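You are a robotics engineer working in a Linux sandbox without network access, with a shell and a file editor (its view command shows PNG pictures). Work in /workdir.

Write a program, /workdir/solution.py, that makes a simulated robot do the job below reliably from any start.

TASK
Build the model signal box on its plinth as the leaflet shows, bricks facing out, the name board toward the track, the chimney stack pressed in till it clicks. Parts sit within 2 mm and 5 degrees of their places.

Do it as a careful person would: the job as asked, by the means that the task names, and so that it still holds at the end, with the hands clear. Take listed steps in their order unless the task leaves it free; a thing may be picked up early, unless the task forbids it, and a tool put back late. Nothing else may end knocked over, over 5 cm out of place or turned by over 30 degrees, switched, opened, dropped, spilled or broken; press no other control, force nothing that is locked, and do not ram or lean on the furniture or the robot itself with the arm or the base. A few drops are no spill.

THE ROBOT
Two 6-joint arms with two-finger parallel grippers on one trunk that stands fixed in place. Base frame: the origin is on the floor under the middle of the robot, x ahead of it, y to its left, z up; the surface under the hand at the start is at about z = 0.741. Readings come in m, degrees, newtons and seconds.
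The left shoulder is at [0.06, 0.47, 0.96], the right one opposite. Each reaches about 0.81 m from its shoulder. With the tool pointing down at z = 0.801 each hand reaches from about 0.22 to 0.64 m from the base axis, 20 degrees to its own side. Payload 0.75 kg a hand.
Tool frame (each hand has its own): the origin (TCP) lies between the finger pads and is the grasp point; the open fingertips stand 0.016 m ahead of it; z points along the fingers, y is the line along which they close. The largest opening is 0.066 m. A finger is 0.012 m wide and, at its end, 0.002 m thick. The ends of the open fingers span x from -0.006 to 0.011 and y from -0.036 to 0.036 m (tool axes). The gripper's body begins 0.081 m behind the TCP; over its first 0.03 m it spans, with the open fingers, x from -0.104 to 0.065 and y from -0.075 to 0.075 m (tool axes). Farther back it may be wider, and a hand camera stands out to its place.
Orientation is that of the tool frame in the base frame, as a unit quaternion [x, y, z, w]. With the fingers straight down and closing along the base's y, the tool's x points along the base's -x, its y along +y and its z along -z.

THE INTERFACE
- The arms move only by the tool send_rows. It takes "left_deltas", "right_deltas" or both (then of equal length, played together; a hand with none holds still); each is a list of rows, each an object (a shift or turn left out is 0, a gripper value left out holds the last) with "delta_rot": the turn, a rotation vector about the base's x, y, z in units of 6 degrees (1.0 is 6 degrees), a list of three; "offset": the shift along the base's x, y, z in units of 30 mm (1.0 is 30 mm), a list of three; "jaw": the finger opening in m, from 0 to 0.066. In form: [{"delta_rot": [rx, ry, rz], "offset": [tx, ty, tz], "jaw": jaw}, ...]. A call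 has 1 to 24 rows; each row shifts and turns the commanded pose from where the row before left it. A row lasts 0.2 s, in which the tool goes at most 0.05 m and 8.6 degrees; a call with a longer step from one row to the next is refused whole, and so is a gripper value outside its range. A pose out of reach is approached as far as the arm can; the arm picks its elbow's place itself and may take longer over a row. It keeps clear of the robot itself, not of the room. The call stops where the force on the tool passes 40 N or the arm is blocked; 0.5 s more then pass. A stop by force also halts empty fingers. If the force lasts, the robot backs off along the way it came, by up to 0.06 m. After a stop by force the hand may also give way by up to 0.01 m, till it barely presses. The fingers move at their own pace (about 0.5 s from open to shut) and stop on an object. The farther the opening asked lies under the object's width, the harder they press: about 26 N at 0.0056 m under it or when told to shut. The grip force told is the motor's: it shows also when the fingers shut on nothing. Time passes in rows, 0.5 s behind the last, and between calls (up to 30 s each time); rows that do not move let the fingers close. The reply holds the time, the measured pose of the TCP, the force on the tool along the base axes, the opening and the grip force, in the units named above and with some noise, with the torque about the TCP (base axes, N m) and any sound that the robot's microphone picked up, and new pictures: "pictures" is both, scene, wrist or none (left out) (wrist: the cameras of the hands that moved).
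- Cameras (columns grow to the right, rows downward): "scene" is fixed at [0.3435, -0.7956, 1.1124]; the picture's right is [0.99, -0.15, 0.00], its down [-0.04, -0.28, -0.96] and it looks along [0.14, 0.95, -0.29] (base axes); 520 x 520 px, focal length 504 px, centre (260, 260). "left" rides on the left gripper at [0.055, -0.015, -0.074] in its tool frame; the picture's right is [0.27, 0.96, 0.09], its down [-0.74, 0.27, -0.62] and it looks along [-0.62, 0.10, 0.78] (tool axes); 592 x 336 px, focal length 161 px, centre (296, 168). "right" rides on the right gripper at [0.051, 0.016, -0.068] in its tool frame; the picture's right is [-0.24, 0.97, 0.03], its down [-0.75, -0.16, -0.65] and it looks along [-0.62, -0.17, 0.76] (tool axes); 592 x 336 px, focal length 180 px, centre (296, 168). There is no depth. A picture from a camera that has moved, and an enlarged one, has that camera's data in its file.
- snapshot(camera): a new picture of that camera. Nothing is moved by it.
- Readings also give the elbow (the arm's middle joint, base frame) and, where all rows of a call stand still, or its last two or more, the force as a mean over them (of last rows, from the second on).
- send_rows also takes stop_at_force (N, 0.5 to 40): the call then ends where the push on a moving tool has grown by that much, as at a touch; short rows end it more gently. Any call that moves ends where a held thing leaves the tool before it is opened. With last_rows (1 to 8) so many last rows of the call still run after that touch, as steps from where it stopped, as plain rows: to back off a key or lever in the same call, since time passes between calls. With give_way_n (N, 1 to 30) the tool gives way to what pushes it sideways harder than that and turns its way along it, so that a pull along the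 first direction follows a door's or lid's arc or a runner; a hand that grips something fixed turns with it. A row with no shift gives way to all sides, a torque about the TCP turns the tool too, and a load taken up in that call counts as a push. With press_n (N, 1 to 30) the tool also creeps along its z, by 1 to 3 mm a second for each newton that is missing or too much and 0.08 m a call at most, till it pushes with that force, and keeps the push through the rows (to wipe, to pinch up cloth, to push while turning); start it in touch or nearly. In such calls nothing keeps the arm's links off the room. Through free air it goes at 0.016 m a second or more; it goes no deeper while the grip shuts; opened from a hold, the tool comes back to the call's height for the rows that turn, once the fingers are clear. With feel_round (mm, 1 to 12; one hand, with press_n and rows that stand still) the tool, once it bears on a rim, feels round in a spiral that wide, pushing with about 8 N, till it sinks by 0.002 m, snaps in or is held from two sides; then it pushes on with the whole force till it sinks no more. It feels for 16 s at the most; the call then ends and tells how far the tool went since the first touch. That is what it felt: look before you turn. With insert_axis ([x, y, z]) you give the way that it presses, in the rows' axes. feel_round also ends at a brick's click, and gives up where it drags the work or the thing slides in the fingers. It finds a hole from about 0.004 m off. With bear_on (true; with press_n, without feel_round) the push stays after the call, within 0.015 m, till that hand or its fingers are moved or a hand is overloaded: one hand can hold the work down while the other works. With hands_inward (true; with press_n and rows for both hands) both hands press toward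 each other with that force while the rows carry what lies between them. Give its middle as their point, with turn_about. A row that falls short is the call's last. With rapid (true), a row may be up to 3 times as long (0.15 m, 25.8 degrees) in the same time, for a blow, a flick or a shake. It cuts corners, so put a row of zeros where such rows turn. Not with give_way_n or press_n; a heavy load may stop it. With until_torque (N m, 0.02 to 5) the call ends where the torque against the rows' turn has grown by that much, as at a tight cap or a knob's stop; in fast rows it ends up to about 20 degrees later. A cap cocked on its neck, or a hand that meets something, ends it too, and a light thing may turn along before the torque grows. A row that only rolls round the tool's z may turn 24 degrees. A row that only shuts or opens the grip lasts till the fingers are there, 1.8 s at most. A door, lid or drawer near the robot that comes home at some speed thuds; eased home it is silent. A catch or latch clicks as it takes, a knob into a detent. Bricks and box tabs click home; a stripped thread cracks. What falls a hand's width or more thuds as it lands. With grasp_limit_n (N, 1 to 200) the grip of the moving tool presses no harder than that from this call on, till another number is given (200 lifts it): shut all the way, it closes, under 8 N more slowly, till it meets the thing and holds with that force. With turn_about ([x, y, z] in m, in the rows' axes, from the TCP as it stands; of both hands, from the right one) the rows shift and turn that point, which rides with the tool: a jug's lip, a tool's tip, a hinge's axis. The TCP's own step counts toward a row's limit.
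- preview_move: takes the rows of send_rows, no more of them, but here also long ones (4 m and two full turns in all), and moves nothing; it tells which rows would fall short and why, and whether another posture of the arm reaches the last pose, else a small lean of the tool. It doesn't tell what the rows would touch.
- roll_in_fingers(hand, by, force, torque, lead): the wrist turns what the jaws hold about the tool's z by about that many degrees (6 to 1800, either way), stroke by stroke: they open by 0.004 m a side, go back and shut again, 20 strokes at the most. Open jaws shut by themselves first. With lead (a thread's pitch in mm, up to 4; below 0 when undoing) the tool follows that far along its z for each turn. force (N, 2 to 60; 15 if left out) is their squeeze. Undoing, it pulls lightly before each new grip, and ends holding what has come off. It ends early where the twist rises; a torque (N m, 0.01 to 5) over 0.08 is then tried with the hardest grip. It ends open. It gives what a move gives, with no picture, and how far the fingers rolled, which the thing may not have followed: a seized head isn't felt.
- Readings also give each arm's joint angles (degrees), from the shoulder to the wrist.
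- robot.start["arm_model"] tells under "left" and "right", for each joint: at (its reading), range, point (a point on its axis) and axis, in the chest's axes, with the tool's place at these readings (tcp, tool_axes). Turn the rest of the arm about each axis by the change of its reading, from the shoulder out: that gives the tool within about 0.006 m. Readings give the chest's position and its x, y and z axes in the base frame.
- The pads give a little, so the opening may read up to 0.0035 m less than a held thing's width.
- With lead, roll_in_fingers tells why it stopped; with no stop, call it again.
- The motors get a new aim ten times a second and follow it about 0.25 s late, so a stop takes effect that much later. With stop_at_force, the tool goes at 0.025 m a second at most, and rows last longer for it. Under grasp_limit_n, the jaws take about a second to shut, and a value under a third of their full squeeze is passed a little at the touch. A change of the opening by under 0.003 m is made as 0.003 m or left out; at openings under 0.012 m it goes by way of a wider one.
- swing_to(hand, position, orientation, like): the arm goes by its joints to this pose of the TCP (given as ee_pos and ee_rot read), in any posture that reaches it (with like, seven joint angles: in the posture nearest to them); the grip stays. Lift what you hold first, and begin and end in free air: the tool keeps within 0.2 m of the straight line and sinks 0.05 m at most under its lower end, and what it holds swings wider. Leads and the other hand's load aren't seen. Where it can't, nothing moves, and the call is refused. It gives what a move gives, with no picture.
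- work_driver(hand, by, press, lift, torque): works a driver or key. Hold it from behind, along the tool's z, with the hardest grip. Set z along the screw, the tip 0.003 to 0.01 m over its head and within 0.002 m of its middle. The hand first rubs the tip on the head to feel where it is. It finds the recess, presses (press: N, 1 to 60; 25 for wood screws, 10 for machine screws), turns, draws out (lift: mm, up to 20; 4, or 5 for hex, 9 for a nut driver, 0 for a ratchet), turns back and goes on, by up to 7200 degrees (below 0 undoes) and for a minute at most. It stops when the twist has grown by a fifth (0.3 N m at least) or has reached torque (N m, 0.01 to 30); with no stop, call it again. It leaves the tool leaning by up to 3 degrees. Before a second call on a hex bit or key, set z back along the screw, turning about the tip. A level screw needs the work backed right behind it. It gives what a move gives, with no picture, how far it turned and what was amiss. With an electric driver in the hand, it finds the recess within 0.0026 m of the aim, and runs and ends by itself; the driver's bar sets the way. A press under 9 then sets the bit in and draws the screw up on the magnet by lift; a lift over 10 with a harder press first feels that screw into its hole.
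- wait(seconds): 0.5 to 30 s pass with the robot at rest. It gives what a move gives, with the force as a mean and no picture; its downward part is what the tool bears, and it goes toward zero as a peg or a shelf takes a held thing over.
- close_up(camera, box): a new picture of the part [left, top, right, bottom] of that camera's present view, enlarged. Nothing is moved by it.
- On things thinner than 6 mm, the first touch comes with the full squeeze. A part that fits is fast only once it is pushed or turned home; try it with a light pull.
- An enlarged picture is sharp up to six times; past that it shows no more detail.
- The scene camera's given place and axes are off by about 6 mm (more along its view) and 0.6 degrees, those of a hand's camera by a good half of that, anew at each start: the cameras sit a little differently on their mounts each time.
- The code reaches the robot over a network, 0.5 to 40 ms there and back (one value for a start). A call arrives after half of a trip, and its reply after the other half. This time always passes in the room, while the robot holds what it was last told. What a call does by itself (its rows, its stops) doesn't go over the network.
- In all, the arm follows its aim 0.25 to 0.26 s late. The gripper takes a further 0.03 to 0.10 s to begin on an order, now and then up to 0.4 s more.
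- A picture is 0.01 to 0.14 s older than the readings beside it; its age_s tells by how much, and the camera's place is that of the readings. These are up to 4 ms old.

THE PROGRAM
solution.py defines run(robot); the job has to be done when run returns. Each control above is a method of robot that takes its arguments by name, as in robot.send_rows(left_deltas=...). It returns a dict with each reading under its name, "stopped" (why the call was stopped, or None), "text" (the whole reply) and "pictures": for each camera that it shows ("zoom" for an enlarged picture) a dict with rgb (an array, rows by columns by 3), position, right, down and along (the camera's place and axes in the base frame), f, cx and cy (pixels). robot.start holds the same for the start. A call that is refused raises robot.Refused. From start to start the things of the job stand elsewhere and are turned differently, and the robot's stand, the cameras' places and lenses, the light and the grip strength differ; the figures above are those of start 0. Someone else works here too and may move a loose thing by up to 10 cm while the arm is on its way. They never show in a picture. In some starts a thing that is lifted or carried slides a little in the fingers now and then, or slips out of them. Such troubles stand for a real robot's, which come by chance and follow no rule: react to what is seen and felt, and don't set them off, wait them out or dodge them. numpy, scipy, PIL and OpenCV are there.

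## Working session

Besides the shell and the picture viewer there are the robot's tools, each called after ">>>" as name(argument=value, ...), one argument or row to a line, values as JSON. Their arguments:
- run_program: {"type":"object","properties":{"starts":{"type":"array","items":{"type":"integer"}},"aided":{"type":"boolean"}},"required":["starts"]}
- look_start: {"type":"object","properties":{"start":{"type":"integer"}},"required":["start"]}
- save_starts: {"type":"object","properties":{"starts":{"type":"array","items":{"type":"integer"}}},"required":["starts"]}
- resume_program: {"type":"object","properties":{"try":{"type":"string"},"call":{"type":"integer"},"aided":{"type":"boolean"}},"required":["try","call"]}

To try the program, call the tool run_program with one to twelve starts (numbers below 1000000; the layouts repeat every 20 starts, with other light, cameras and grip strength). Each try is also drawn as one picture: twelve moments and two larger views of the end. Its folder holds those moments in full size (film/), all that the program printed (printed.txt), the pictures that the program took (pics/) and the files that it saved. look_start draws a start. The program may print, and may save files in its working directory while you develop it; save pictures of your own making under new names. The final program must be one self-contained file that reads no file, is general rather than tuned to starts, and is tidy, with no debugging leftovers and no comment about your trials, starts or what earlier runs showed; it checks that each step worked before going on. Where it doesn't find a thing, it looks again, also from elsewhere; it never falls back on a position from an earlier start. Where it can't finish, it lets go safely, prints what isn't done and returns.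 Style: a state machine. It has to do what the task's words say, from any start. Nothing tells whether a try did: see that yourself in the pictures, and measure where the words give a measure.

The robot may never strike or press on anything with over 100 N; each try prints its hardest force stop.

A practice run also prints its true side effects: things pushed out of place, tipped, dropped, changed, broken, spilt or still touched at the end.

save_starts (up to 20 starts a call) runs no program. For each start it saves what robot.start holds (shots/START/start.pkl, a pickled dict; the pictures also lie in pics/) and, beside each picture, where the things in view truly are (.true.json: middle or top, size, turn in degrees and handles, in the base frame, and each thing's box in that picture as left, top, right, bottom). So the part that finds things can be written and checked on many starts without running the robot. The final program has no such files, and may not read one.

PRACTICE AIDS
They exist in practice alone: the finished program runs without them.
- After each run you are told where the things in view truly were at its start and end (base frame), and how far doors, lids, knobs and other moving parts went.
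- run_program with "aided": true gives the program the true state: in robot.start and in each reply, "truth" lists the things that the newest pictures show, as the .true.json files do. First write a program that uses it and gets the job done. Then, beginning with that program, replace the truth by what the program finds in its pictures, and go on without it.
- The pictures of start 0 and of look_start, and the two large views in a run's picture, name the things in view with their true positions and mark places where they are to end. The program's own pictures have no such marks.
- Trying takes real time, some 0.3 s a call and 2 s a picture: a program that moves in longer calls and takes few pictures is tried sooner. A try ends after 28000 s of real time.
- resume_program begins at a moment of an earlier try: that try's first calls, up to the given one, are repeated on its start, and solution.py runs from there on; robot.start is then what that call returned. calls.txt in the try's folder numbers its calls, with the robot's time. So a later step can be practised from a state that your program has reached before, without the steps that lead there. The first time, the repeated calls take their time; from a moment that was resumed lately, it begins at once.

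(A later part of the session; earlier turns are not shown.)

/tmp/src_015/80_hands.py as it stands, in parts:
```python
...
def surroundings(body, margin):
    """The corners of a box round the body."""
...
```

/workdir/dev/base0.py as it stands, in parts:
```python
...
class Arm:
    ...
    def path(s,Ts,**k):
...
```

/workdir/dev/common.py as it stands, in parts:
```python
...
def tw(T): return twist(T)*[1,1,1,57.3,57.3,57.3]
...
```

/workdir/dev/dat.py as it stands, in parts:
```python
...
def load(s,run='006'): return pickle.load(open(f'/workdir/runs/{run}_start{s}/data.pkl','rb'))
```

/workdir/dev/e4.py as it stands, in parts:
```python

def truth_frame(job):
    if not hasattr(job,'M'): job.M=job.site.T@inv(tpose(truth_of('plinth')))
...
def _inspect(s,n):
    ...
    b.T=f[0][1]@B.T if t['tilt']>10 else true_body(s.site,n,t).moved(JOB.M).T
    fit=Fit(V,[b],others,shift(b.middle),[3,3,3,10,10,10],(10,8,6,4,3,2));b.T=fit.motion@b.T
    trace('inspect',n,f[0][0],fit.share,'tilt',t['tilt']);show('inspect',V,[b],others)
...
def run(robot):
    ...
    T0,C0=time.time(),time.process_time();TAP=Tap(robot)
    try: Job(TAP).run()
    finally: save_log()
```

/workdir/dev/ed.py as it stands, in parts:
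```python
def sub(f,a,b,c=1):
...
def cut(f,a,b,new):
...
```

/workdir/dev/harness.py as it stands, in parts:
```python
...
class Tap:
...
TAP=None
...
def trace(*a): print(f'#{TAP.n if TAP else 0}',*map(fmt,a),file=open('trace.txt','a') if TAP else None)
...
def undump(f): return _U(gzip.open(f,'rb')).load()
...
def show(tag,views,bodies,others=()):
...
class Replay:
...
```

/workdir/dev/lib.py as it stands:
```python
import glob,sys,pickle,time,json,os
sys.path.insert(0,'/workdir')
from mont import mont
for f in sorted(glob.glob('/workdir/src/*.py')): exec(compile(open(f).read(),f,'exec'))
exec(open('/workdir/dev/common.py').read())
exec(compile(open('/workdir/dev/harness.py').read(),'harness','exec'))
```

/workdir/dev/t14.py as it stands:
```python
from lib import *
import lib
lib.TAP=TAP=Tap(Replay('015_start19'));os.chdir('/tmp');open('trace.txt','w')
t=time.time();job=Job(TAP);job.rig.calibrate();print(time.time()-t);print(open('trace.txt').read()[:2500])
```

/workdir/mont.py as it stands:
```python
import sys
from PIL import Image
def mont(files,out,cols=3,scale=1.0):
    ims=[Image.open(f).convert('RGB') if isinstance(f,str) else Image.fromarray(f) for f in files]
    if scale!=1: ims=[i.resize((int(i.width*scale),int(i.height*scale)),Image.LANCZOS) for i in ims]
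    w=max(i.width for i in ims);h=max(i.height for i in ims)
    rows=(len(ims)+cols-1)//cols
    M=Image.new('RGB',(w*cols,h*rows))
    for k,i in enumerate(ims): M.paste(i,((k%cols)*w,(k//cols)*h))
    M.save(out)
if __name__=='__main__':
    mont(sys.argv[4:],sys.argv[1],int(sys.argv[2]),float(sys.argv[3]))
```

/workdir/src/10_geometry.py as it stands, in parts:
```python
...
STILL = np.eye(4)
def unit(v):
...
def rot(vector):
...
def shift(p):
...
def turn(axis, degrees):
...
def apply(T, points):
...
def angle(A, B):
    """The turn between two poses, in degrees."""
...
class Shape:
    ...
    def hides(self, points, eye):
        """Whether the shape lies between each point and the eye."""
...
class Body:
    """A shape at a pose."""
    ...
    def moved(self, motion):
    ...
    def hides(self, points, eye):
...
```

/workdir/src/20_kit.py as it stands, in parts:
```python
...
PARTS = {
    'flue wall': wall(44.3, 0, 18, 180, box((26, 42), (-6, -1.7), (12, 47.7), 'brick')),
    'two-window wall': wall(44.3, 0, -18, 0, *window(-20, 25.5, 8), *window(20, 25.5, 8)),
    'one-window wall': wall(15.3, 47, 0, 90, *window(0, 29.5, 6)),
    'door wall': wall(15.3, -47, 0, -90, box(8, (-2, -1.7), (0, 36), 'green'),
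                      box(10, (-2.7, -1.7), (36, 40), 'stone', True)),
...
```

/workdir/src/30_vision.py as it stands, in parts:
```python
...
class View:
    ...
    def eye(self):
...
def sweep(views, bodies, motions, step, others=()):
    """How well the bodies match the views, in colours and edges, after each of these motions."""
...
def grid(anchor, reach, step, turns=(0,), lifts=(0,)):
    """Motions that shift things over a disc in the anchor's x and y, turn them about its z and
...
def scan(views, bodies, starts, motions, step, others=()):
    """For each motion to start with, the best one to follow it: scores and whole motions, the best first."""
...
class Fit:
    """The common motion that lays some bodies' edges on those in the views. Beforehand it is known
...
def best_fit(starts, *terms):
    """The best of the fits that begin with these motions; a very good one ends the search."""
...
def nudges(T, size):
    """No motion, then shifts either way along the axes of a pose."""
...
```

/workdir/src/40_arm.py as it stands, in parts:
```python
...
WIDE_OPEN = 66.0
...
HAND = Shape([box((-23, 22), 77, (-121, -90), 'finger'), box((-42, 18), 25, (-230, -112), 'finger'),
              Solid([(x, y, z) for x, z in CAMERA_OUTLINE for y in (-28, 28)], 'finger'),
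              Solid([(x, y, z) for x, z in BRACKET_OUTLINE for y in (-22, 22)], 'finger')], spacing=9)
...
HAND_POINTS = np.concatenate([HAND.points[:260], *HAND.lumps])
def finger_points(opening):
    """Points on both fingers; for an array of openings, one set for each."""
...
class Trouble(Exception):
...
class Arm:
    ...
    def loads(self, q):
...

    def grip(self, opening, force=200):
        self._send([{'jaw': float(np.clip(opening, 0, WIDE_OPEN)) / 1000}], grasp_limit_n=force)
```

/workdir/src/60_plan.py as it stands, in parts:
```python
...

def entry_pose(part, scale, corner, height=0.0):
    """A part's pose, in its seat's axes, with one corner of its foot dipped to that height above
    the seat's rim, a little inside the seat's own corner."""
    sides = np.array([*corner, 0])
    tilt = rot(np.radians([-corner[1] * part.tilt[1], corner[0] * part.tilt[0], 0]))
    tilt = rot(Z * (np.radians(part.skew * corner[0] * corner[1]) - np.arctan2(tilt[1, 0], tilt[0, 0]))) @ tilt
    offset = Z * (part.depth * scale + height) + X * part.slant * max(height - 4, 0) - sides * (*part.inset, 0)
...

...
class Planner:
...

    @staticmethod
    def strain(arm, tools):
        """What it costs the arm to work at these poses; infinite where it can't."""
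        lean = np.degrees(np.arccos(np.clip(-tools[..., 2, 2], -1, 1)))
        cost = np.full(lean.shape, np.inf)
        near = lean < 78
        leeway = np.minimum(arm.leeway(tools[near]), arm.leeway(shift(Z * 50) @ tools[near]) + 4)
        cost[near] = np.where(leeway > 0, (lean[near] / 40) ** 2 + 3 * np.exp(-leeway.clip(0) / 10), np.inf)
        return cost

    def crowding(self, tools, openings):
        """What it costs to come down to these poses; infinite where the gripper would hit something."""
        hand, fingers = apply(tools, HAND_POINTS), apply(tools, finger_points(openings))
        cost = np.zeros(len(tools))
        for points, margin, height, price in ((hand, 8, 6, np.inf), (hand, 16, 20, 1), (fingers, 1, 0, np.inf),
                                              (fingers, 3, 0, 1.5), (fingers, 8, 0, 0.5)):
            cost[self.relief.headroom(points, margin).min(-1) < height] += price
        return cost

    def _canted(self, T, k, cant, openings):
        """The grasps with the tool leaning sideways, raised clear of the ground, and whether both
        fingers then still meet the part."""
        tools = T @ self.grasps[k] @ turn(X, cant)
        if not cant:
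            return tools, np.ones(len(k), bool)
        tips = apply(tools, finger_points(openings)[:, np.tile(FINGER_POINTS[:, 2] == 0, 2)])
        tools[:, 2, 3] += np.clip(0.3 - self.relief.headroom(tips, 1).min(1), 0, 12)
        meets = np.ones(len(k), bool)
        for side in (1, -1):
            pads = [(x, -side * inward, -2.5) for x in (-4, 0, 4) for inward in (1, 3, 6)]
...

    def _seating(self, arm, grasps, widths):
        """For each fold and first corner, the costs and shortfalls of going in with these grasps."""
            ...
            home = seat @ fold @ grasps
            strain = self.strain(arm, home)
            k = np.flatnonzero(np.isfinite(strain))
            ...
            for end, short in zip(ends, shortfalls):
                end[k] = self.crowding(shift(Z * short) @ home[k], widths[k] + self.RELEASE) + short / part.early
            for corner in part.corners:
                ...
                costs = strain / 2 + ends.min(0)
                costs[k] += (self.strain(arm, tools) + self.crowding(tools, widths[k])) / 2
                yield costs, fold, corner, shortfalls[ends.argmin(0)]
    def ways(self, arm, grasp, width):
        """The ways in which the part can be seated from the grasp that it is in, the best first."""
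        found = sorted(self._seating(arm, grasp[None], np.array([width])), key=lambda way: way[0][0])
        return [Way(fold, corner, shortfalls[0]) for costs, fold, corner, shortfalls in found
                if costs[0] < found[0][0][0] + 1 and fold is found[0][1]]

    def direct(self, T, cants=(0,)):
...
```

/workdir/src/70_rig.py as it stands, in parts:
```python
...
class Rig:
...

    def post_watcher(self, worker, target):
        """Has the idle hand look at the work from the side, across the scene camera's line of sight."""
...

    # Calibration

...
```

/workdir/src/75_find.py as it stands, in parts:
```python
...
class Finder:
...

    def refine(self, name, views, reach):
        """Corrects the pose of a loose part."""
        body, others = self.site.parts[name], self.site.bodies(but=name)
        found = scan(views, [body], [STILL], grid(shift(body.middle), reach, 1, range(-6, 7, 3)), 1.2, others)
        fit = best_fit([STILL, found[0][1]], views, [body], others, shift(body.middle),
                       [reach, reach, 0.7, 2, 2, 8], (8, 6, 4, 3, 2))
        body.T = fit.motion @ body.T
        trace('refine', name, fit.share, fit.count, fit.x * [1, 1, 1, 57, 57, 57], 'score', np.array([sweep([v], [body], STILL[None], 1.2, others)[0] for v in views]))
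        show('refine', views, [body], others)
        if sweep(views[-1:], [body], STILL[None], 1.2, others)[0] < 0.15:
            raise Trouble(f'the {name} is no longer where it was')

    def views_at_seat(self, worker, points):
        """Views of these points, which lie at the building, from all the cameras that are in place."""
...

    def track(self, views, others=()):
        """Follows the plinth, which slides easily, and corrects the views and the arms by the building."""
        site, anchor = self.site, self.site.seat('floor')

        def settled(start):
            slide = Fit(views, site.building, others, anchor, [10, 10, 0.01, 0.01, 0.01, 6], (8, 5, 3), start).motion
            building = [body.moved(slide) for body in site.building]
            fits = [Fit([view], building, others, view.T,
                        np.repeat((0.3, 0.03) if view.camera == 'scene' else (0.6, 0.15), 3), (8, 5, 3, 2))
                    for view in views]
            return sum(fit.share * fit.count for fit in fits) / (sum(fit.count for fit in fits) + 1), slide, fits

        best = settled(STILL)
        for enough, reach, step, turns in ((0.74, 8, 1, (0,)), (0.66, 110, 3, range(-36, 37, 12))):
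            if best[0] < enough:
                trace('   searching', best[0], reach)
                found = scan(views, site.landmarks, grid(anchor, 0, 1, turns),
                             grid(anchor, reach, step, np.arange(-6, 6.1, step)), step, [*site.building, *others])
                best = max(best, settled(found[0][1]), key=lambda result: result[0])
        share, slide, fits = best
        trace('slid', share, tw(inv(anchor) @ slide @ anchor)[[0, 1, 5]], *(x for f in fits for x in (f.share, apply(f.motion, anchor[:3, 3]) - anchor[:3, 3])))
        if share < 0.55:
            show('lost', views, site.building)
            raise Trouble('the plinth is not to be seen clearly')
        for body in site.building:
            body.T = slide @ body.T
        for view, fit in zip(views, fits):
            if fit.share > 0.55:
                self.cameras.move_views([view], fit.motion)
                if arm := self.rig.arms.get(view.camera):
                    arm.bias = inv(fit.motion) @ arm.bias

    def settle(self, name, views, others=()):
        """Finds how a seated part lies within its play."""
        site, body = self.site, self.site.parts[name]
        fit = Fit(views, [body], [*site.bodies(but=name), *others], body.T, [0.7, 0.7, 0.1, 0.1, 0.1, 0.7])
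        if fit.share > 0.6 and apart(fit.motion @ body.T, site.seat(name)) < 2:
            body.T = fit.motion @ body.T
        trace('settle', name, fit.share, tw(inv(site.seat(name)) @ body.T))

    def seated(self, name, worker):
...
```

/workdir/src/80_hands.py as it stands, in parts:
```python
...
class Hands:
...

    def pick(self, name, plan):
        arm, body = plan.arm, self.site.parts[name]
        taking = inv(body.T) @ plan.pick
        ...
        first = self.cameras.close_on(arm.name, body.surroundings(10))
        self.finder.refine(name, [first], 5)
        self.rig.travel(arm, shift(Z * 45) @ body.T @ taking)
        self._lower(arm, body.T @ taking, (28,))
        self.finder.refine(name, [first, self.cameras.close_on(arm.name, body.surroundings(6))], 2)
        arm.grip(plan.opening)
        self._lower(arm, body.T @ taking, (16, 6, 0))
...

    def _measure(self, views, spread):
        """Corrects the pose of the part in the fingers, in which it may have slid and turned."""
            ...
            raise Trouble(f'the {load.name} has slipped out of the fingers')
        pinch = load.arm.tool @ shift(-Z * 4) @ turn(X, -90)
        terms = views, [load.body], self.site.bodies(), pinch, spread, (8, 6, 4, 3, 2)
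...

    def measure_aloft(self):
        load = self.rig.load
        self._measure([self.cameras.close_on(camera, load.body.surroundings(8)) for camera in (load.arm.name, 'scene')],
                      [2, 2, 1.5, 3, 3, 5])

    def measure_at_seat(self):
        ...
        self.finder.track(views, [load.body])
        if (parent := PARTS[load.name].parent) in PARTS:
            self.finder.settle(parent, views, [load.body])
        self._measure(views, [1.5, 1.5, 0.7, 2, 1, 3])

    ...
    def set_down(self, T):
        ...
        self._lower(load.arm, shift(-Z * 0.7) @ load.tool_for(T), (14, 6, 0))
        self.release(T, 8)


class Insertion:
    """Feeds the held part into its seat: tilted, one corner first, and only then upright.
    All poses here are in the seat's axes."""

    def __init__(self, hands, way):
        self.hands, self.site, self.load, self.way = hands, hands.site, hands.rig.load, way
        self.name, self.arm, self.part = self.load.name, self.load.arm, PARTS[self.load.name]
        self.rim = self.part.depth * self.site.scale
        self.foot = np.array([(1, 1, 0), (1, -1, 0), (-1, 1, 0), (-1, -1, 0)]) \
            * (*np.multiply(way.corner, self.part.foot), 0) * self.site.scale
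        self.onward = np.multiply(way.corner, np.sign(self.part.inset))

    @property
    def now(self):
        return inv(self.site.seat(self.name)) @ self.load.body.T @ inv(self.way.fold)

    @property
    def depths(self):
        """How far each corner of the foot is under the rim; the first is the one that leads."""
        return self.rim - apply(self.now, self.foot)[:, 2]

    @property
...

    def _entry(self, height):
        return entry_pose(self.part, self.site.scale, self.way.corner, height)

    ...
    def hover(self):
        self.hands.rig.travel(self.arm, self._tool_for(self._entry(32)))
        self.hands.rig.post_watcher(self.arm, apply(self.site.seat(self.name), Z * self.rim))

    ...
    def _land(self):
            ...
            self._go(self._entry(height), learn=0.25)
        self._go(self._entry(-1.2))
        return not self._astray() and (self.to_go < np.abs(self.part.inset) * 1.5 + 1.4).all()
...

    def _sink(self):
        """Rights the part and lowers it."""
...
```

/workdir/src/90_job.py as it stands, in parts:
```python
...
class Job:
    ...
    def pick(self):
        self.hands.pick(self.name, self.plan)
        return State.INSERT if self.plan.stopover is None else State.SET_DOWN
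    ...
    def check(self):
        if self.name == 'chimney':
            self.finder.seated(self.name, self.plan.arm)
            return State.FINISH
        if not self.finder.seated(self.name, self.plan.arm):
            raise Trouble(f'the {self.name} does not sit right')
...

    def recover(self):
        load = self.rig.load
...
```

```bash
cd /workdir/dev && export PYTHONPATH=/workdir/dev OMP_NUM_THREADS=1 && python /tmp/e.py && cat > /tmp/e.py <<'E'
from ed import *
f='src/75_find.py'
cut(f,'    def refine','    def views_at_seat','''    def refine(self, name, views, reach):
        """Corrects the pose of a loose part as the last of the views has it, and tells whether it is there."""
        body, others = self.site.parts[name], self.site.bodies(but=name)
        found = scan(views, [body], [STILL], grid(shift(body.middle), reach, 1, range(-6, 7, 3)), 1.2, others)
        freedoms = [Freedom([body], shift(body.middle), (reach, reach, 0.7, 2, 2, 8)), *unsteady(views[:-1], 0.5)]
        fit = best_fit([STILL, found[0][1]], views, [body], others, freedoms)
        body.T = fit.motion @ body.T
        share, score = fit.share_of(views[-1]), sweep(views[-1:], [body], STILL[None], 1.2, others)[0]
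        trace('refine', name, share, score, fit.x[0] * [1, 1, 1, 57, 57, 57])
        show('refine', views, [body], others)
        return share + score > 0.68

''')
cut(f,'    def track',None,'''    def track(self, views, others=()):
        """Follows the plinth, which slides easily, and the storeys within their play. Corrects the
        views and the arms by the building."""
        site, anchor = self.site, self.site.seat('floor')
        slide = Freedom(site.building, anchor, (10, 10, 0.01, 0.01, 0.01, 6))
        plays = [Freedom(site.stack(name), site.parts[name].T, (0.5, 0.5, 0.1, 0.1, 0.1, 0.5)) for name in site.storeys]

        def settled(start):
            start = Fit(views, site.building, others, [slide], (8, 5), start).motion
            return Fit(views, site.building, others, [slide, *plays, *unsteady(views)], (8, 5, 3, 2), start)

        fit = settled(STILL)
        for enough, reach, step, turns in ((0.72, 8, 1, (0,)), (0.66, 110, 3, range(-36, 37, 12))):
            if fit.share < enough:
                trace('   searching', fit.share, reach)
                found = scan(views, [site.plinth, *map(site.parts.get, site.storeys)], grid(anchor, 0, 1, turns),
                             grid(anchor, reach, step, np.arange(-6, 6.1, step)), step, [*site.building, *others])
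                fit = max(fit, settled(found[0][1]), key=lambda result: result.share)
        trace('slid', fit.share, fit.x[0, [0, 1, 5]] * [1, 1, 57], *(x for v in views for x in (fit.share_of(v), apply(fit.motion_of(v), anchor[:3, 3]) - anchor[:3, 3])), 'plays', *(tw(inv(site.seat(n)) @ site.parts[n].T)[:3] for n in site.storeys))
        if fit.share < 0.55:
            show('lost', views, site.building)
            raise Trouble('the plinth is not to be seen clearly')
        for body in site.building:
            body.T = fit.motion_of(body) @ body.T
        for view in views:
            if fit.share_of(view) > 0.55:
                view.move(fit.motion_of(view))
                if arm := self.rig.arms.get(view.camera):
                    arm.bias = fit.motion_of(view) @ arm.bias

    def seated(self, name, worker):
        """Looks whether a part that was let go in its seat does sit there."""
        site, body = self.site, self.site.parts[name]
        views = self.views_at_seat(worker, np.r_[body.surroundings(12), site.ground_floor[4:]])
        self.track(views, [body])
        others, seat = site.bodies(but=name), site.seat(name)
        body.T = min((seat @ turn(Z, 360 * k / PARTS[name].folds) for k in range(PARTS[name].folds)),
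                     key=lambda T: angle(T, body.T))
        lifts = np.arange(0, PARTS[name].depth + 2, 0.7)
        found = scan(views, [body], grid(seat, 0, 1, lifts=lifts[::6]), grid(seat, 1, 1, lifts=lifts[:6]), 1, others)
        fit = best_fit([found[0][1], STILL], views, [body], others, [Freedom([body], body.T, (1, 1, 5, 3, 3, 2))])
        off = np.linalg.norm(apply(fit.motion, body.middle) - body.middle)
        body.T = fit.motion @ body.T
        score = sweep(views, [body], STILL[None], 1, others)[0]
        trace('SEATED', name, fit.share, score, fit.x[0] * [1, 1, 1, 57, 57, 57])
        show('seated', views, [body, *others[1:]])
        return fit.share > 0.5 and off < 1.9 and angle(fit.motion, STILL) < 4.5
''')
h='src/80_hands.py'
sub(h,'''    def pick(self, name, plan):
''','''    def pick(self, name, plan, wary):
        """Takes the part. If wary, it gives up at the least doubt that the part is still in its place."""
''')
sub(h,'''        self.finder.refine(name, [first], 5)
        self.rig.travel(arm, shift(Z * 45) @ body.T @ taking)
        self._lower(arm, body.T @ taking, (28,))
        self.finder.refine(name, [first, self.cameras.close_on(arm.name, body.surroundings(6))], 2)
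''','''        if not self.finder.refine(name, [first], 5) and wary:
            raise Trouble(f'the {name} is no longer where it was')
        self.rig.travel(arm, shift(Z * 45) @ body.T @ taking)
        self._lower(arm, body.T @ taking, (28,))
        if not self.finder.refine(name, [first, self.cameras.close_on(arm.name, body.surroundings(6))], 2) and wary:
            raise Trouble(f'the {name} is no longer where it was')
''')
cut(h,'        pinch = load.arm.tool','    def measure_aloft','''        body, pinch = load.body, load.arm.tool @ shift(-Z * 4) @ turn(X, -90)
        terms = views, [body], self.site.bodies(), [Freedom([body], pinch, spread), *unsteady(views[1:], doubt)]
        fit = best_fit(nudges(pinch, spread[0]), *terms)
        for enough, reach, turns in ((0.8, 6, range(-8, 9, 8)), (0.65, 16, range(-88, 89, 8))):
            if fit.share < enough:
                found = scan(views, [body], grid(pinch, 0, 1, turns), grid(pinch, reach, 1, (-3, 0, 3)), 1.2)
                fit = best_fit([fit.motion, *(motion for _, motion in found[:3])], *terms)
        trace('measure', fit.share, np.array([fit.share_of(v) for v in views]), sweep(views, [body.moved(fit.motion)], STILL[None], 1.2, self.site.bodies())[0], fit.x[0] * [1, 1, 1, 57, 57, 57])
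        show('held', [v.moved(fit.motion_of(v)) for v in views], [body.moved(fit.motion), *self.site.building])
        if fit.share < 0.52:
            raise Trouble(f'it is not clear how the {load.name} lies in the fingers')
        load.grip = inv(load.arm.tool) @ fit.motion @ body.T

''')
sub(h,'def _measure(self, views, spread):','def _measure(self, views, spread, doubt):')
sub(h,'[2, 2, 1.5, 3, 3, 5])','(2, 2, 1.5, 3, 3, 5), 1.5)')
sub(h,'''        if (parent := PARTS[load.name].parent) in PARTS:
            self.finder.settle(parent, views, [load.body])
        self._measure(views, [1.5, 1.5, 0.7, 2, 1, 3])''','''        self._measure(views, (1.5, 1.5, 0.7, 2, 1, 3), 0.25)''')
sub(h,'''        self.release(T, 8)
''','''        self.release(T, 8)

    def press(self, name, spot, hardest):
        """Pushes straight down on a spot of a part with the shut fingers, harder and harder, till it
        clicks. Gives the arm that did it and whether there was a click."""
        body = self.site.parts[name]
        arm, tool = Planner(self.site, self.rig.arms.values(), name).touch(apply(body.T, spot))
        touching, clicked = inv(body.T) @ tool, False
        self.rig.travel(arm, shift(Z * 40) @ tool)
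        self.rig.post_watcher(arm, apply(body.T, spot)[None])
        self._lower(arm, tool, (24,))
        self.finder.seated(name, arm)
        arm.grip(0)
        tool = body.T @ touching
        for _ in range(4):
            self._lower(arm, tool, (14, 8, 4, -1.5))
            if np.linalg.norm((arm.tool - tool)[:2, 3]) < 1.6:
                clicked = arm.bear_down(hardest)
                break
            arm.follow([shift(Z * 22) @ arm.tool], pace=4)
        self.rise(arm)
        arm.grip(WIDE_OPEN)
        return arm, clicked
''')
sub(h,'''    def _entry(self, height):
        return entry_pose(self.part, self.site.scale, self.way.corner, height)''','''    def _entry(self, height, tilting=1):
        return entry_pose(self.part, self.site.scale, self.way.corner, height, tilting)''')
sub(h,'apply(self.site.seat(self.name), Z * self.rim))','apply(self.site.seat(self.name), self.foot + Z * (self.rim + 8)))')
cut(h,'        self._go(self._entry(-1.2))','    def _sink','''        for height in (-1.2, -2, -2.8):
            if self.depths[0] < 0.8 and not (height < -1.5 and self._astray()):
                self._go(self._entry(height))
        return not self._astray() and (self.to_go < np.abs(self.part.inset) * 1.5 + 1.4).all()

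    def _slide_in(self):
        """Nudges the leading corner into the seat's, bearing down lightly, till the whole foot drops in.
        In a direction in which the foot is already caught, it is neither pushed nor kept tilted."""
        for _ in range(3):
            beyond = np.full(2, 0.4)
            for _ in range(4):
                if self.depths.min() > 1 or self._astray():
                    break
                caught = self.depths[[2, 1]] > 1.5
                aside = (np.abs(self.part.inset) + np.where(caught, 0, beyond)) * self.onward
                lower = self._entry(-max(self.depths[0], 0) - 1.8, np.where(caught, 0.5, 1))
                self._go(shift((*aside, 0)) @ lower, pace=0.5)
                beyond += 0.3 + 0.5 * np.clip(self.to_go, -0.4, 1)
            self._look()
            if self.depths.min() > 0.35 or self._astray():
                break
        return self.depths.min() > 0.1

''')
p='src/60_plan.py'
sub(p,'def entry_pose(part, scale, corner, height=0.0):','def entry_pose(part, scale, corner, height=0.0, tilting=1):')
sub(p,'''    sides = np.array([*corner, 0])
    tilt = rot(np.radians([-corner[1] * part.tilt[1], corner[0] * part.tilt[0], 0]))
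''','''    sides, slopes = np.array([*corner, 0]), np.radians(part.tilt) * corner * tilting
    tilt = rot([-slopes[1], slopes[0], 0])
''')
cut(p,'    @staticmethod\n    def strain','    def _canted','''    @staticmethod
    def strain(arm, tools, slack=0):
        """What it costs the arm to work at these poses; infinite where it can't."""
        lean = np.degrees(np.arccos(np.clip(-tools[..., 2, 2], -1, 1)))
        cost = np.full(lean.shape, np.inf)
        near = lean < 78 + 6 * slack
        leeway = np.minimum(arm.leeway(tools[near]), arm.leeway(shift(Z * 50) @ tools[near]) + 4) + 6 * slack
        cost[near] = np.where(leeway > 0, (lean[near] / 40) ** 2 + 3 * np.exp(-leeway.clip(0) / 10), np.inf)
        return cost

    def crowding(self, tools, openings, slack=0):
        """What it costs to come down to these poses; infinite where the gripper would hit something."""
        hand, fingers = apply(tools, HAND_POINTS), apply(tools, finger_points(openings))
        cost = np.zeros(len(tools))
        for points, margin, height, price in ((hand, 8 - 4 * slack, 6 - 3 * slack, np.inf), (hand, 16, 20, 1),
                                              (fingers, 1 - slack, -2 * slack, np.inf), (fingers, 3, 0, 1.5),
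                                              (fingers, 8, 0, 0.5)):
            cost[self.relief.headroom(points, margin).min(-1) < height] += price
        return cost

    def touch(self, point):
        """The best arm and pose for putting the shut fingers on a point."""
        tools = shift(point) @ OUTLOOKS
        crowding = self.crowding(tools, np.zeros(len(tools))) + 2 * np.abs(tools[:, 2, 0])
        costs = np.array([self.strain(arm, tools) + crowding for arm in self.arms])
        arm, k = np.unravel_index(costs.argmin(), costs.shape)
        return self.arms[arm], tools[k]

''')
sub(p,'def _seating(self, arm, grasps, widths):','def _seating(self, arm, grasps, widths, slack=0):')
sub(p,'strain = self.strain(arm, home)','strain = self.strain(arm, home, slack)')
sub(p,'widths[k] + self.RELEASE) + short','widths[k] + self.RELEASE, slack) + short')
sub(p,'(self.strain(arm, tools) + self.crowding(tools, widths[k]))','(self.strain(arm, tools, slack) + self.crowding(tools, widths[k], slack))')
sub(p,'''        found = sorted(self._seating(arm, grasp[None], np.array([width])), key=lambda way: way[0][0])
        return [Way(fold, corner, shortfalls[0]) for costs, fold, corner, shortfalls in found
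                if costs[0] < found[0][0][0] + 1 and fold is found[0][1]]
''','''        for slack in (0, 1):
            found = sorted(self._seating(arm, grasp[None], np.array([width]), slack), key=lambda way: way[0][0])
            if np.isfinite(found[0][0][0]):
                return [Way(fold, corner, shortfalls[0]) for costs, fold, corner, shortfalls in found
                        if costs[0] < found[0][0][0] + 1 and fold is found[0][1]]
        return []
''')
a='src/40_arm.py'
sub(a,'''    def grip(self''','''    def bear_down(self, hardest):
        """Pushes straight down on what the fingers touch, harder in steps up to that many newtons, and
        eases off again. Each joint's aim gets ahead by as much as it gives way. Tells if it heard a click."""
        start, levers = self.aim, (self.tool[2, 3] - self.tool_at(self.q + 1e-3 * np.eye(6))[:, 2, 3])
        clicked = False
        for newtons in range(4, hardest + 1, 4):
            self.drive([start + SAG * levers * min(n, newtons) for n in range(newtons - 3, newtons + 3)])
            trace('press', newtons, self.tool[:3, 3], np.array(self.reply[self.name + '_ft_force']), [l for l in self.reply['text'].splitlines() if 'click' in l])
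            if clicked := 'click' in self.reply['text']:
                break
        self.drive(self.ramp(self.aim, start, 3))
        return clicked

    def grip(self''')
r='src/70_rig.py'
cut(r,'    def post_watcher','    # Calibration','''    def post_watcher(self, worker, points):
        """Has the idle hand look at the points that the other is about to come down to, from across the
        scene camera's line of sight."""
        across = unit(np.cross(Z, self.cameras.scene_pose[:3, 3] - points[0]))
        direction = unit(-across * np.sign(across[0]) - self.site.T[:3, 1]) + 0.5 * Z
        hand = [Body(HAND, shift(-Z * lower) @ worker.tool) for lower in (15, 40)]
        for arm, tool in self._vantages([self.other(worker)], points.mean(0), direction, 260):
            if max(body.hides(points, (tool @ arm.mount)[:3, 3]).mean() for body in hand) < 0.3 \\
                    and arm.clearance(worker, np.linspace(arm.q, arm.posture(tool), 10)) > 55:
                self.watcher = arm
                trace('watcher', np.degrees(arm.posture(tool)), apply(inv(self.site.T), (tool @ arm.mount)[:3, 3]))
                return self._cross(arm, tool)

''')
j='src/90_job.py'
sub(j,'self.hands.pick(self.name, self.plan)','self.hands.pick(self.name, self.plan, self.troubles % 2 == 0)')
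sub(j,'''            self.finder.seated(self.name, self.plan.arm)
            return State.FINISH
''','''            self.finder.seated(self.name, self.plan.arm)
            return State.PRESS
''')
sub(j,'''    def recover(self):''','''    def press(self):
        arm, clicked = self.hands.press(self.name, Z * self.site.shapes[self.name].high[2], 32)
        trace('PRESSED', clicked, self.finder.seated(self.name, arm))
        print('clicked', clicked)
        return State.FINISH

    def recover(self):''')
sub('dev/e4.py','fit=Fit(V,[b],others,shift(b.middle),[3,3,3,10,10,10],(10,8,6,4,3,2))','fit=Fit(V,[b],others,[Freedom([b],shift(b.middle),[3,3,3,10,10,10]),*unsteady(V)],(10,8,6,4,3,2))')
sub('dev/e4.py','''    try: Job(TAP).run()
''','''    try:
        if RESUME:
            job,TAP.truth=undump(RESUME);TAP.n=int(os.path.basename(RESUME)[1:5]);job.run(State[RESUME_STATE or RESUME.split('/')[-1][6:-4]])
        else: Job(TAP).run()
''')
sub('dev/e4.py','def truth_frame','RESUME=RESUME_STATE=None\ndef truth_frame')
E
python /tmp/e.py; cd ..; ./build.sh e4; ls runs/017_start13/k09*; cat dev/e3.py | head -30; grep -n "^98[0-3] " runs/017_start13/calls.txt | cut -c1-100
```

```text
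runs/017_start13/k0900_INSPECT.pkl
runs/017_start13/k0927_INSERT.pkl
runs/017_start13/k0954_INSERT.pkl
runs/017_start13/k0982_CHECK.pkl
def run(robot):
    global TAP
    TAP=Tap(robot)
    try:
        rng=np.random.default_rng(0)
        arms={n:Arm(TAP,n) for n in('left','right')}
        for a in arms.values():
            a._send([{}]*2);a._send([{'offset':[0,0,0.001]}]*5)
        for a in arms.values(): a.drive(a.ramp(a.aim,a.home))
        a=arms['left']
        q=a.inverse(shift((400,20,880))@turn(X,-10)@turn(Z,-90)@DOWN)
        a.drive(a.ramp(a.aim,q));q=q-np.radians([0,5,0,0,0,0]);a.drive(a.ramp(a.aim,q))
        for k in range(5): a.drive([q+np.radians(.01*(-1)**i) for i in range(10)])
        for step,n,rows in ((.1,25,1),(.4,8,1),(.4,8,4),(1.5,4,1),(1.5,4,8)):
            for sg in (1,-1):
                for k in range(n):
                    q1=q+np.radians(sg*step*np.array([1,1,-1,1,1,1]));a.drive(list(np.linspace(q,q1,rows+1)[1:]));q=q1
        for j in range(6):
            for sg in (1,-1):
                for k in range(8):
                    q=q+np.radians(sg*.25*np.eye(6)[j]);a.drive([q])
    finally: save_log()
980:980 1864.4 s send_rows
981:981 1866.3 s send_rows
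982:982 1867.4 s send_rows
983:983 1867.5 s close_up
```

```bash
cd /workdir/dev && export PYTHONPATH=/workdir/dev OMP_NUM_THREADS=1 && cat > rp.py <<'E'
# usage: rp.py run kfile-number ncalls : replay the logged replies through the present code
from lib import *
import lib
d,k,n=sys.argv[1],int(sys.argv[2]),int(sys.argv[3])
lib.TAP=Tap(Replay(d,k),k)
def tr(*a):
    print(f'#{lib.TAP.n}',*map(fmt,a))
    if lib.TAP.n>k+n: sys.exit()
lib.trace=tr;lib.watch=lambda j,s:tr('STATE',s.name);os.chdir('/tmp')
f=glob.glob(f'/workdir/runs/{d}/k{k:04d}*')[0];job,_=undump(f);job.run(State[f.split('/')[-1][6:-4]])
E
python rp.py 017_start6 632 22 | cut -c1-220; python t14.py 2>&1 | tail -4
```

```text
                                                     ~~~~^^^^^^^^^^^^^^^^^^^^^^^^^^^^^^^^^^
  File "/workdir/src/00_head.py", line 16, in <module>
    import cv2
ModuleNotFoundError: No module named 'cv2'Traceback (most recent call last):
  File "/workdir/dev/rp.py", line 2, in <module>
    from lib import *
  File "/workdir/dev/lib.py", line 4, in <module>
    for f in sorted(glob.glob('/workdir/src/*.py')): exec(compile(open(f).read(),f,'exec'))
                                                     ~~~~^^^^^^^^^^^^^^^^^^^^^^^^^^^^^^^^^^
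  File "/workdir/src/00_head.py", line 16, in <module>
    import cv2
ModuleNotFoundError: No module named 'cv2'
```

```bash
cd /workdir/dev && export OMP_NUM_THREADS=1; python rp.py 017_start6 632 22 | cut -c1-220; python t14.py 2>&1 | tail -4
```

```text
#632 STATE INSERT
#634 watcher [-76.72 15.41 104.53 64.57 41.15 -137.13] [-59.49 -241.44 227.07]
#636 -- attempt 0 (1, -1) 0.00 3
#637    go [26.05 7.84 5.11 -0.47] togo [2.71 1.26] depths [-18.49 -20.09 -20.24 -21.84] err [-0.49 -0.92 0.49] Fz 4.00
#638    go [17.35 8.27 4.90 -0.34] togo [1.29 2.57] depths [-9.79 -11.47 -11.46 -13.15] err [0.90 0.37 -1.20] Fz 2.70
#641 slid 0.86 [0.17 -0.15 0.02] 0.92 [-0.47 0.28 -0.17] 0.80 [-0.15 0.01 -0.14] 0.89 [0.20 -0.30 -0.23] plays [-0.39 0.84 -0.18]
#641 measure 0.82 [0.75 0.84 0.89] 0.30 [0.11 0.07 0.06 0.01 -0.39 -0.41]
#641    SEEN [17.25 8.21 4.54 -0.76] togo [1.72 2.19] depths [-9.75 -11.42 -11.32 -12.99] Fz 2.70
#642    go [12.57 7.97 4.94 -0.08] togo [2.20 1.26] depths [-5.03 -6.66 -6.71 -8.34] err [-0.03 -0.99 -1.98] Fz 2.10
#643    go [10.98 8.29 4.97 -0.18] togo [2.01 3.43] depths [-3.40 -5.10 -5.10 -6.79] err [0.17 1.19 -1.07] Fz 3.50
#644    go [10.98 8.29 4.97 -0.18] togo [2.29 3.20] depths [-3.41 -5.10 -5.10 -6.79] err [-0.11 0.97 0.93] Fz 1.60
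#645    go [7.06 7.96 4.77 -0.40] togo [1.88 1.65] depths [0.45 -1.17 -1.18 -2.81] err [0.32 -0.54 0.71] Fz 4.10
#646    go [5.86 7.79 4.94 -0.30] togo [-0.10 -1.17] depths [1.66 0.07 -0.03 -1.62] err [2.29 -3.38 0.31] Fz -3.30
#647    go [4.88 8.20 5.05 -0.17] togo [-0.68 -0.22] depths [2.70 1.03 0.98 -0.70] err [0.27 0.15 0.79] Fz -1.00
#648    go [3.17 7.86 5.02 -0.22] togo [-0.90 -1.58] depths [4.38 2.77 2.66 1.06] err [0.39 -1.00 0.12] Fz 3.00
#651 slid 0.85 [0.04 -0.07 -0.01] 0.91 [0.05 -0.05 -0.25] 0.81 [-0.20 0.02 -0.15] 0.88 [0.01 0.00 -0.03] plays [-0.38 0.82 -0.17]
#651 measure 0.82 [0.79 0.81 0.80] 0.25 [0.13 0.01 0.05 -0.08 0.10 0.64]
#651    SEEN [3.01 8.07 5.61 0.02] togo [0.14 0.39] depths [4.65 3.00 2.74 1.09] Fz 3.00
#653    go [72.45 7.79 5.24 -0.19] togo [-0.80 -1.33] depths [-64.88 -66.47 -66.67 -68.26] err [0.90 -1.41 72.95] Fz -7.00
#658 slid 0.93 [-0.01 -0.07 0.02] 0.93 [0.11 -0.10 -0.23] 0.94 [-0.23 0.00 -0.08] 0.00 [-0.00 -0.00 -0.00] plays [0.35 -0.89 -0.17]
#84 sight 0.97 [0.61 0.06 -0.01 0.00 -0.20 -0.14]
#87 sight 0.95 [1.33 -0.27 -0.20 -0.07 -0.18 -0.10]
#91 scene 0.71 [-7.78 -0.92 15.61 -0.18 0.26 -0.06]
```

```bash
cd /workdir/dev && export OMP_NUM_THREADS=1; cat > /tmp/t.py <<'E'
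import sys;sys.path.insert(0,'/workdir/dev')
from lib import *
import lib
for f in ('017_start13/k0982_CHECK.pkl','017_start6/k1026_CHECK.pkl'):
    job,_=undump('/workdir/runs/'+f)
    def send(s,rows,**o):
        s.q=s.aim+SAG*s.loads(s.aim);print(s.name,len(rows),s.tool[:3,3],s.tool[:3,2])
    Arm._send=send
    Finder.seated=lambda *a:True
    job.press()
E
python /tmp/t.py | cut -c1-150 | head -32
```

```text
right 24 [ 351.91 -409.11 1187.56] [ 0.52  0.17 -0.83]
right 4 [ 351.91 -409.11 1187.56] [ 0.52  0.17 -0.83]
left 20 [413.52 100.06 934.95] [-0.01  0.01 -1.  ]
#0 watcher [77.19 9.70 111.20 -85.15 34.15 -149.39] [34.08 -168.76 315.49]
right 24 [ 442.81 -288.65 1091.67] [ 0.69 -0.07 -0.72]
right 24 [303.17  -5.58 986.64] [ 0.71  0.5  -0.5 ]
right 2 [303.17  -5.58 986.64] [ 0.71  0.5  -0.5 ]
left 7 [413.95  99.61 934.22] [ 0.01 -0.01 -1.  ]
#0 lower 24 [-0.25 0.26 6.18 -0.51 -0.49 0.00] -5.30
left 1 [413.77  99.8  937.97] [ 0.01 -0.01 -1.  ]
left 8 [413.18 100.42 908.97] [-0.01  0.01 -1.  ]
#0 lower 14 [-1.01 1.07 -9.07 0.72 0.68 -0.00] -5.30
left 5 [414.06  99.49 918.21] [ 0.01 -0.01 -1.  ]
#0 lower 8 [-0.14 0.14 6.18 -0.51 -0.49 0.00] -5.30
left 8 [413.06 100.56 898.98] [-0.01  0.01 -1.  ]
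#0 lower 4 [-1.14 1.21 -9.05 0.72 0.68 -0.00] -5.30
left 5 [414.12  99.42 908.71] [ 0.01 -0.01 -1.  ]
#0 lower -1.50 [-0.08 0.06 6.17 -0.51 -0.48 0.00] -5.30
left 6 [413.58  99.94 904.65] [ 0. -0. -1.]
#0 press 4 [413.58 99.94 904.65] [2.30 -4.40 -5.30] []
left 6 [413.02 100.5  901.07] [-0.  0. -1.]
#0 press 8 [413.02 100.50 901.07] [2.30 -4.40 -5.30] []
left 6 [412.44 101.07 897.49] [-0.01  0.01 -1.  ]
#0 press 12 [412.44 101.07 897.49] [2.30 -4.40 -5.30] []
left 6 [411.85 101.66 893.93] [-0.01  0.01 -1.  ]
#0 press 16 [411.85 101.66 893.93] [2.30 -4.40 -5.30] []
left 6 [411.24 102.27 890.38] [-0.02  0.02 -1.  ]
#0 press 20 [411.24 102.27 890.38] [2.30 -4.40 -5.30] []
left 6 [410.61 102.89 886.83] [-0.02  0.02 -1.  ]
#0 press 24 [410.61 102.89 886.83] [2.30 -4.40 -5.30] []
left 6 [409.96 103.54 883.3 ] [-0.03  0.03 -1.  ]
#0 press 28 [409.96 103.54 883.30] [2.30 -4.40 -5.30] []
```

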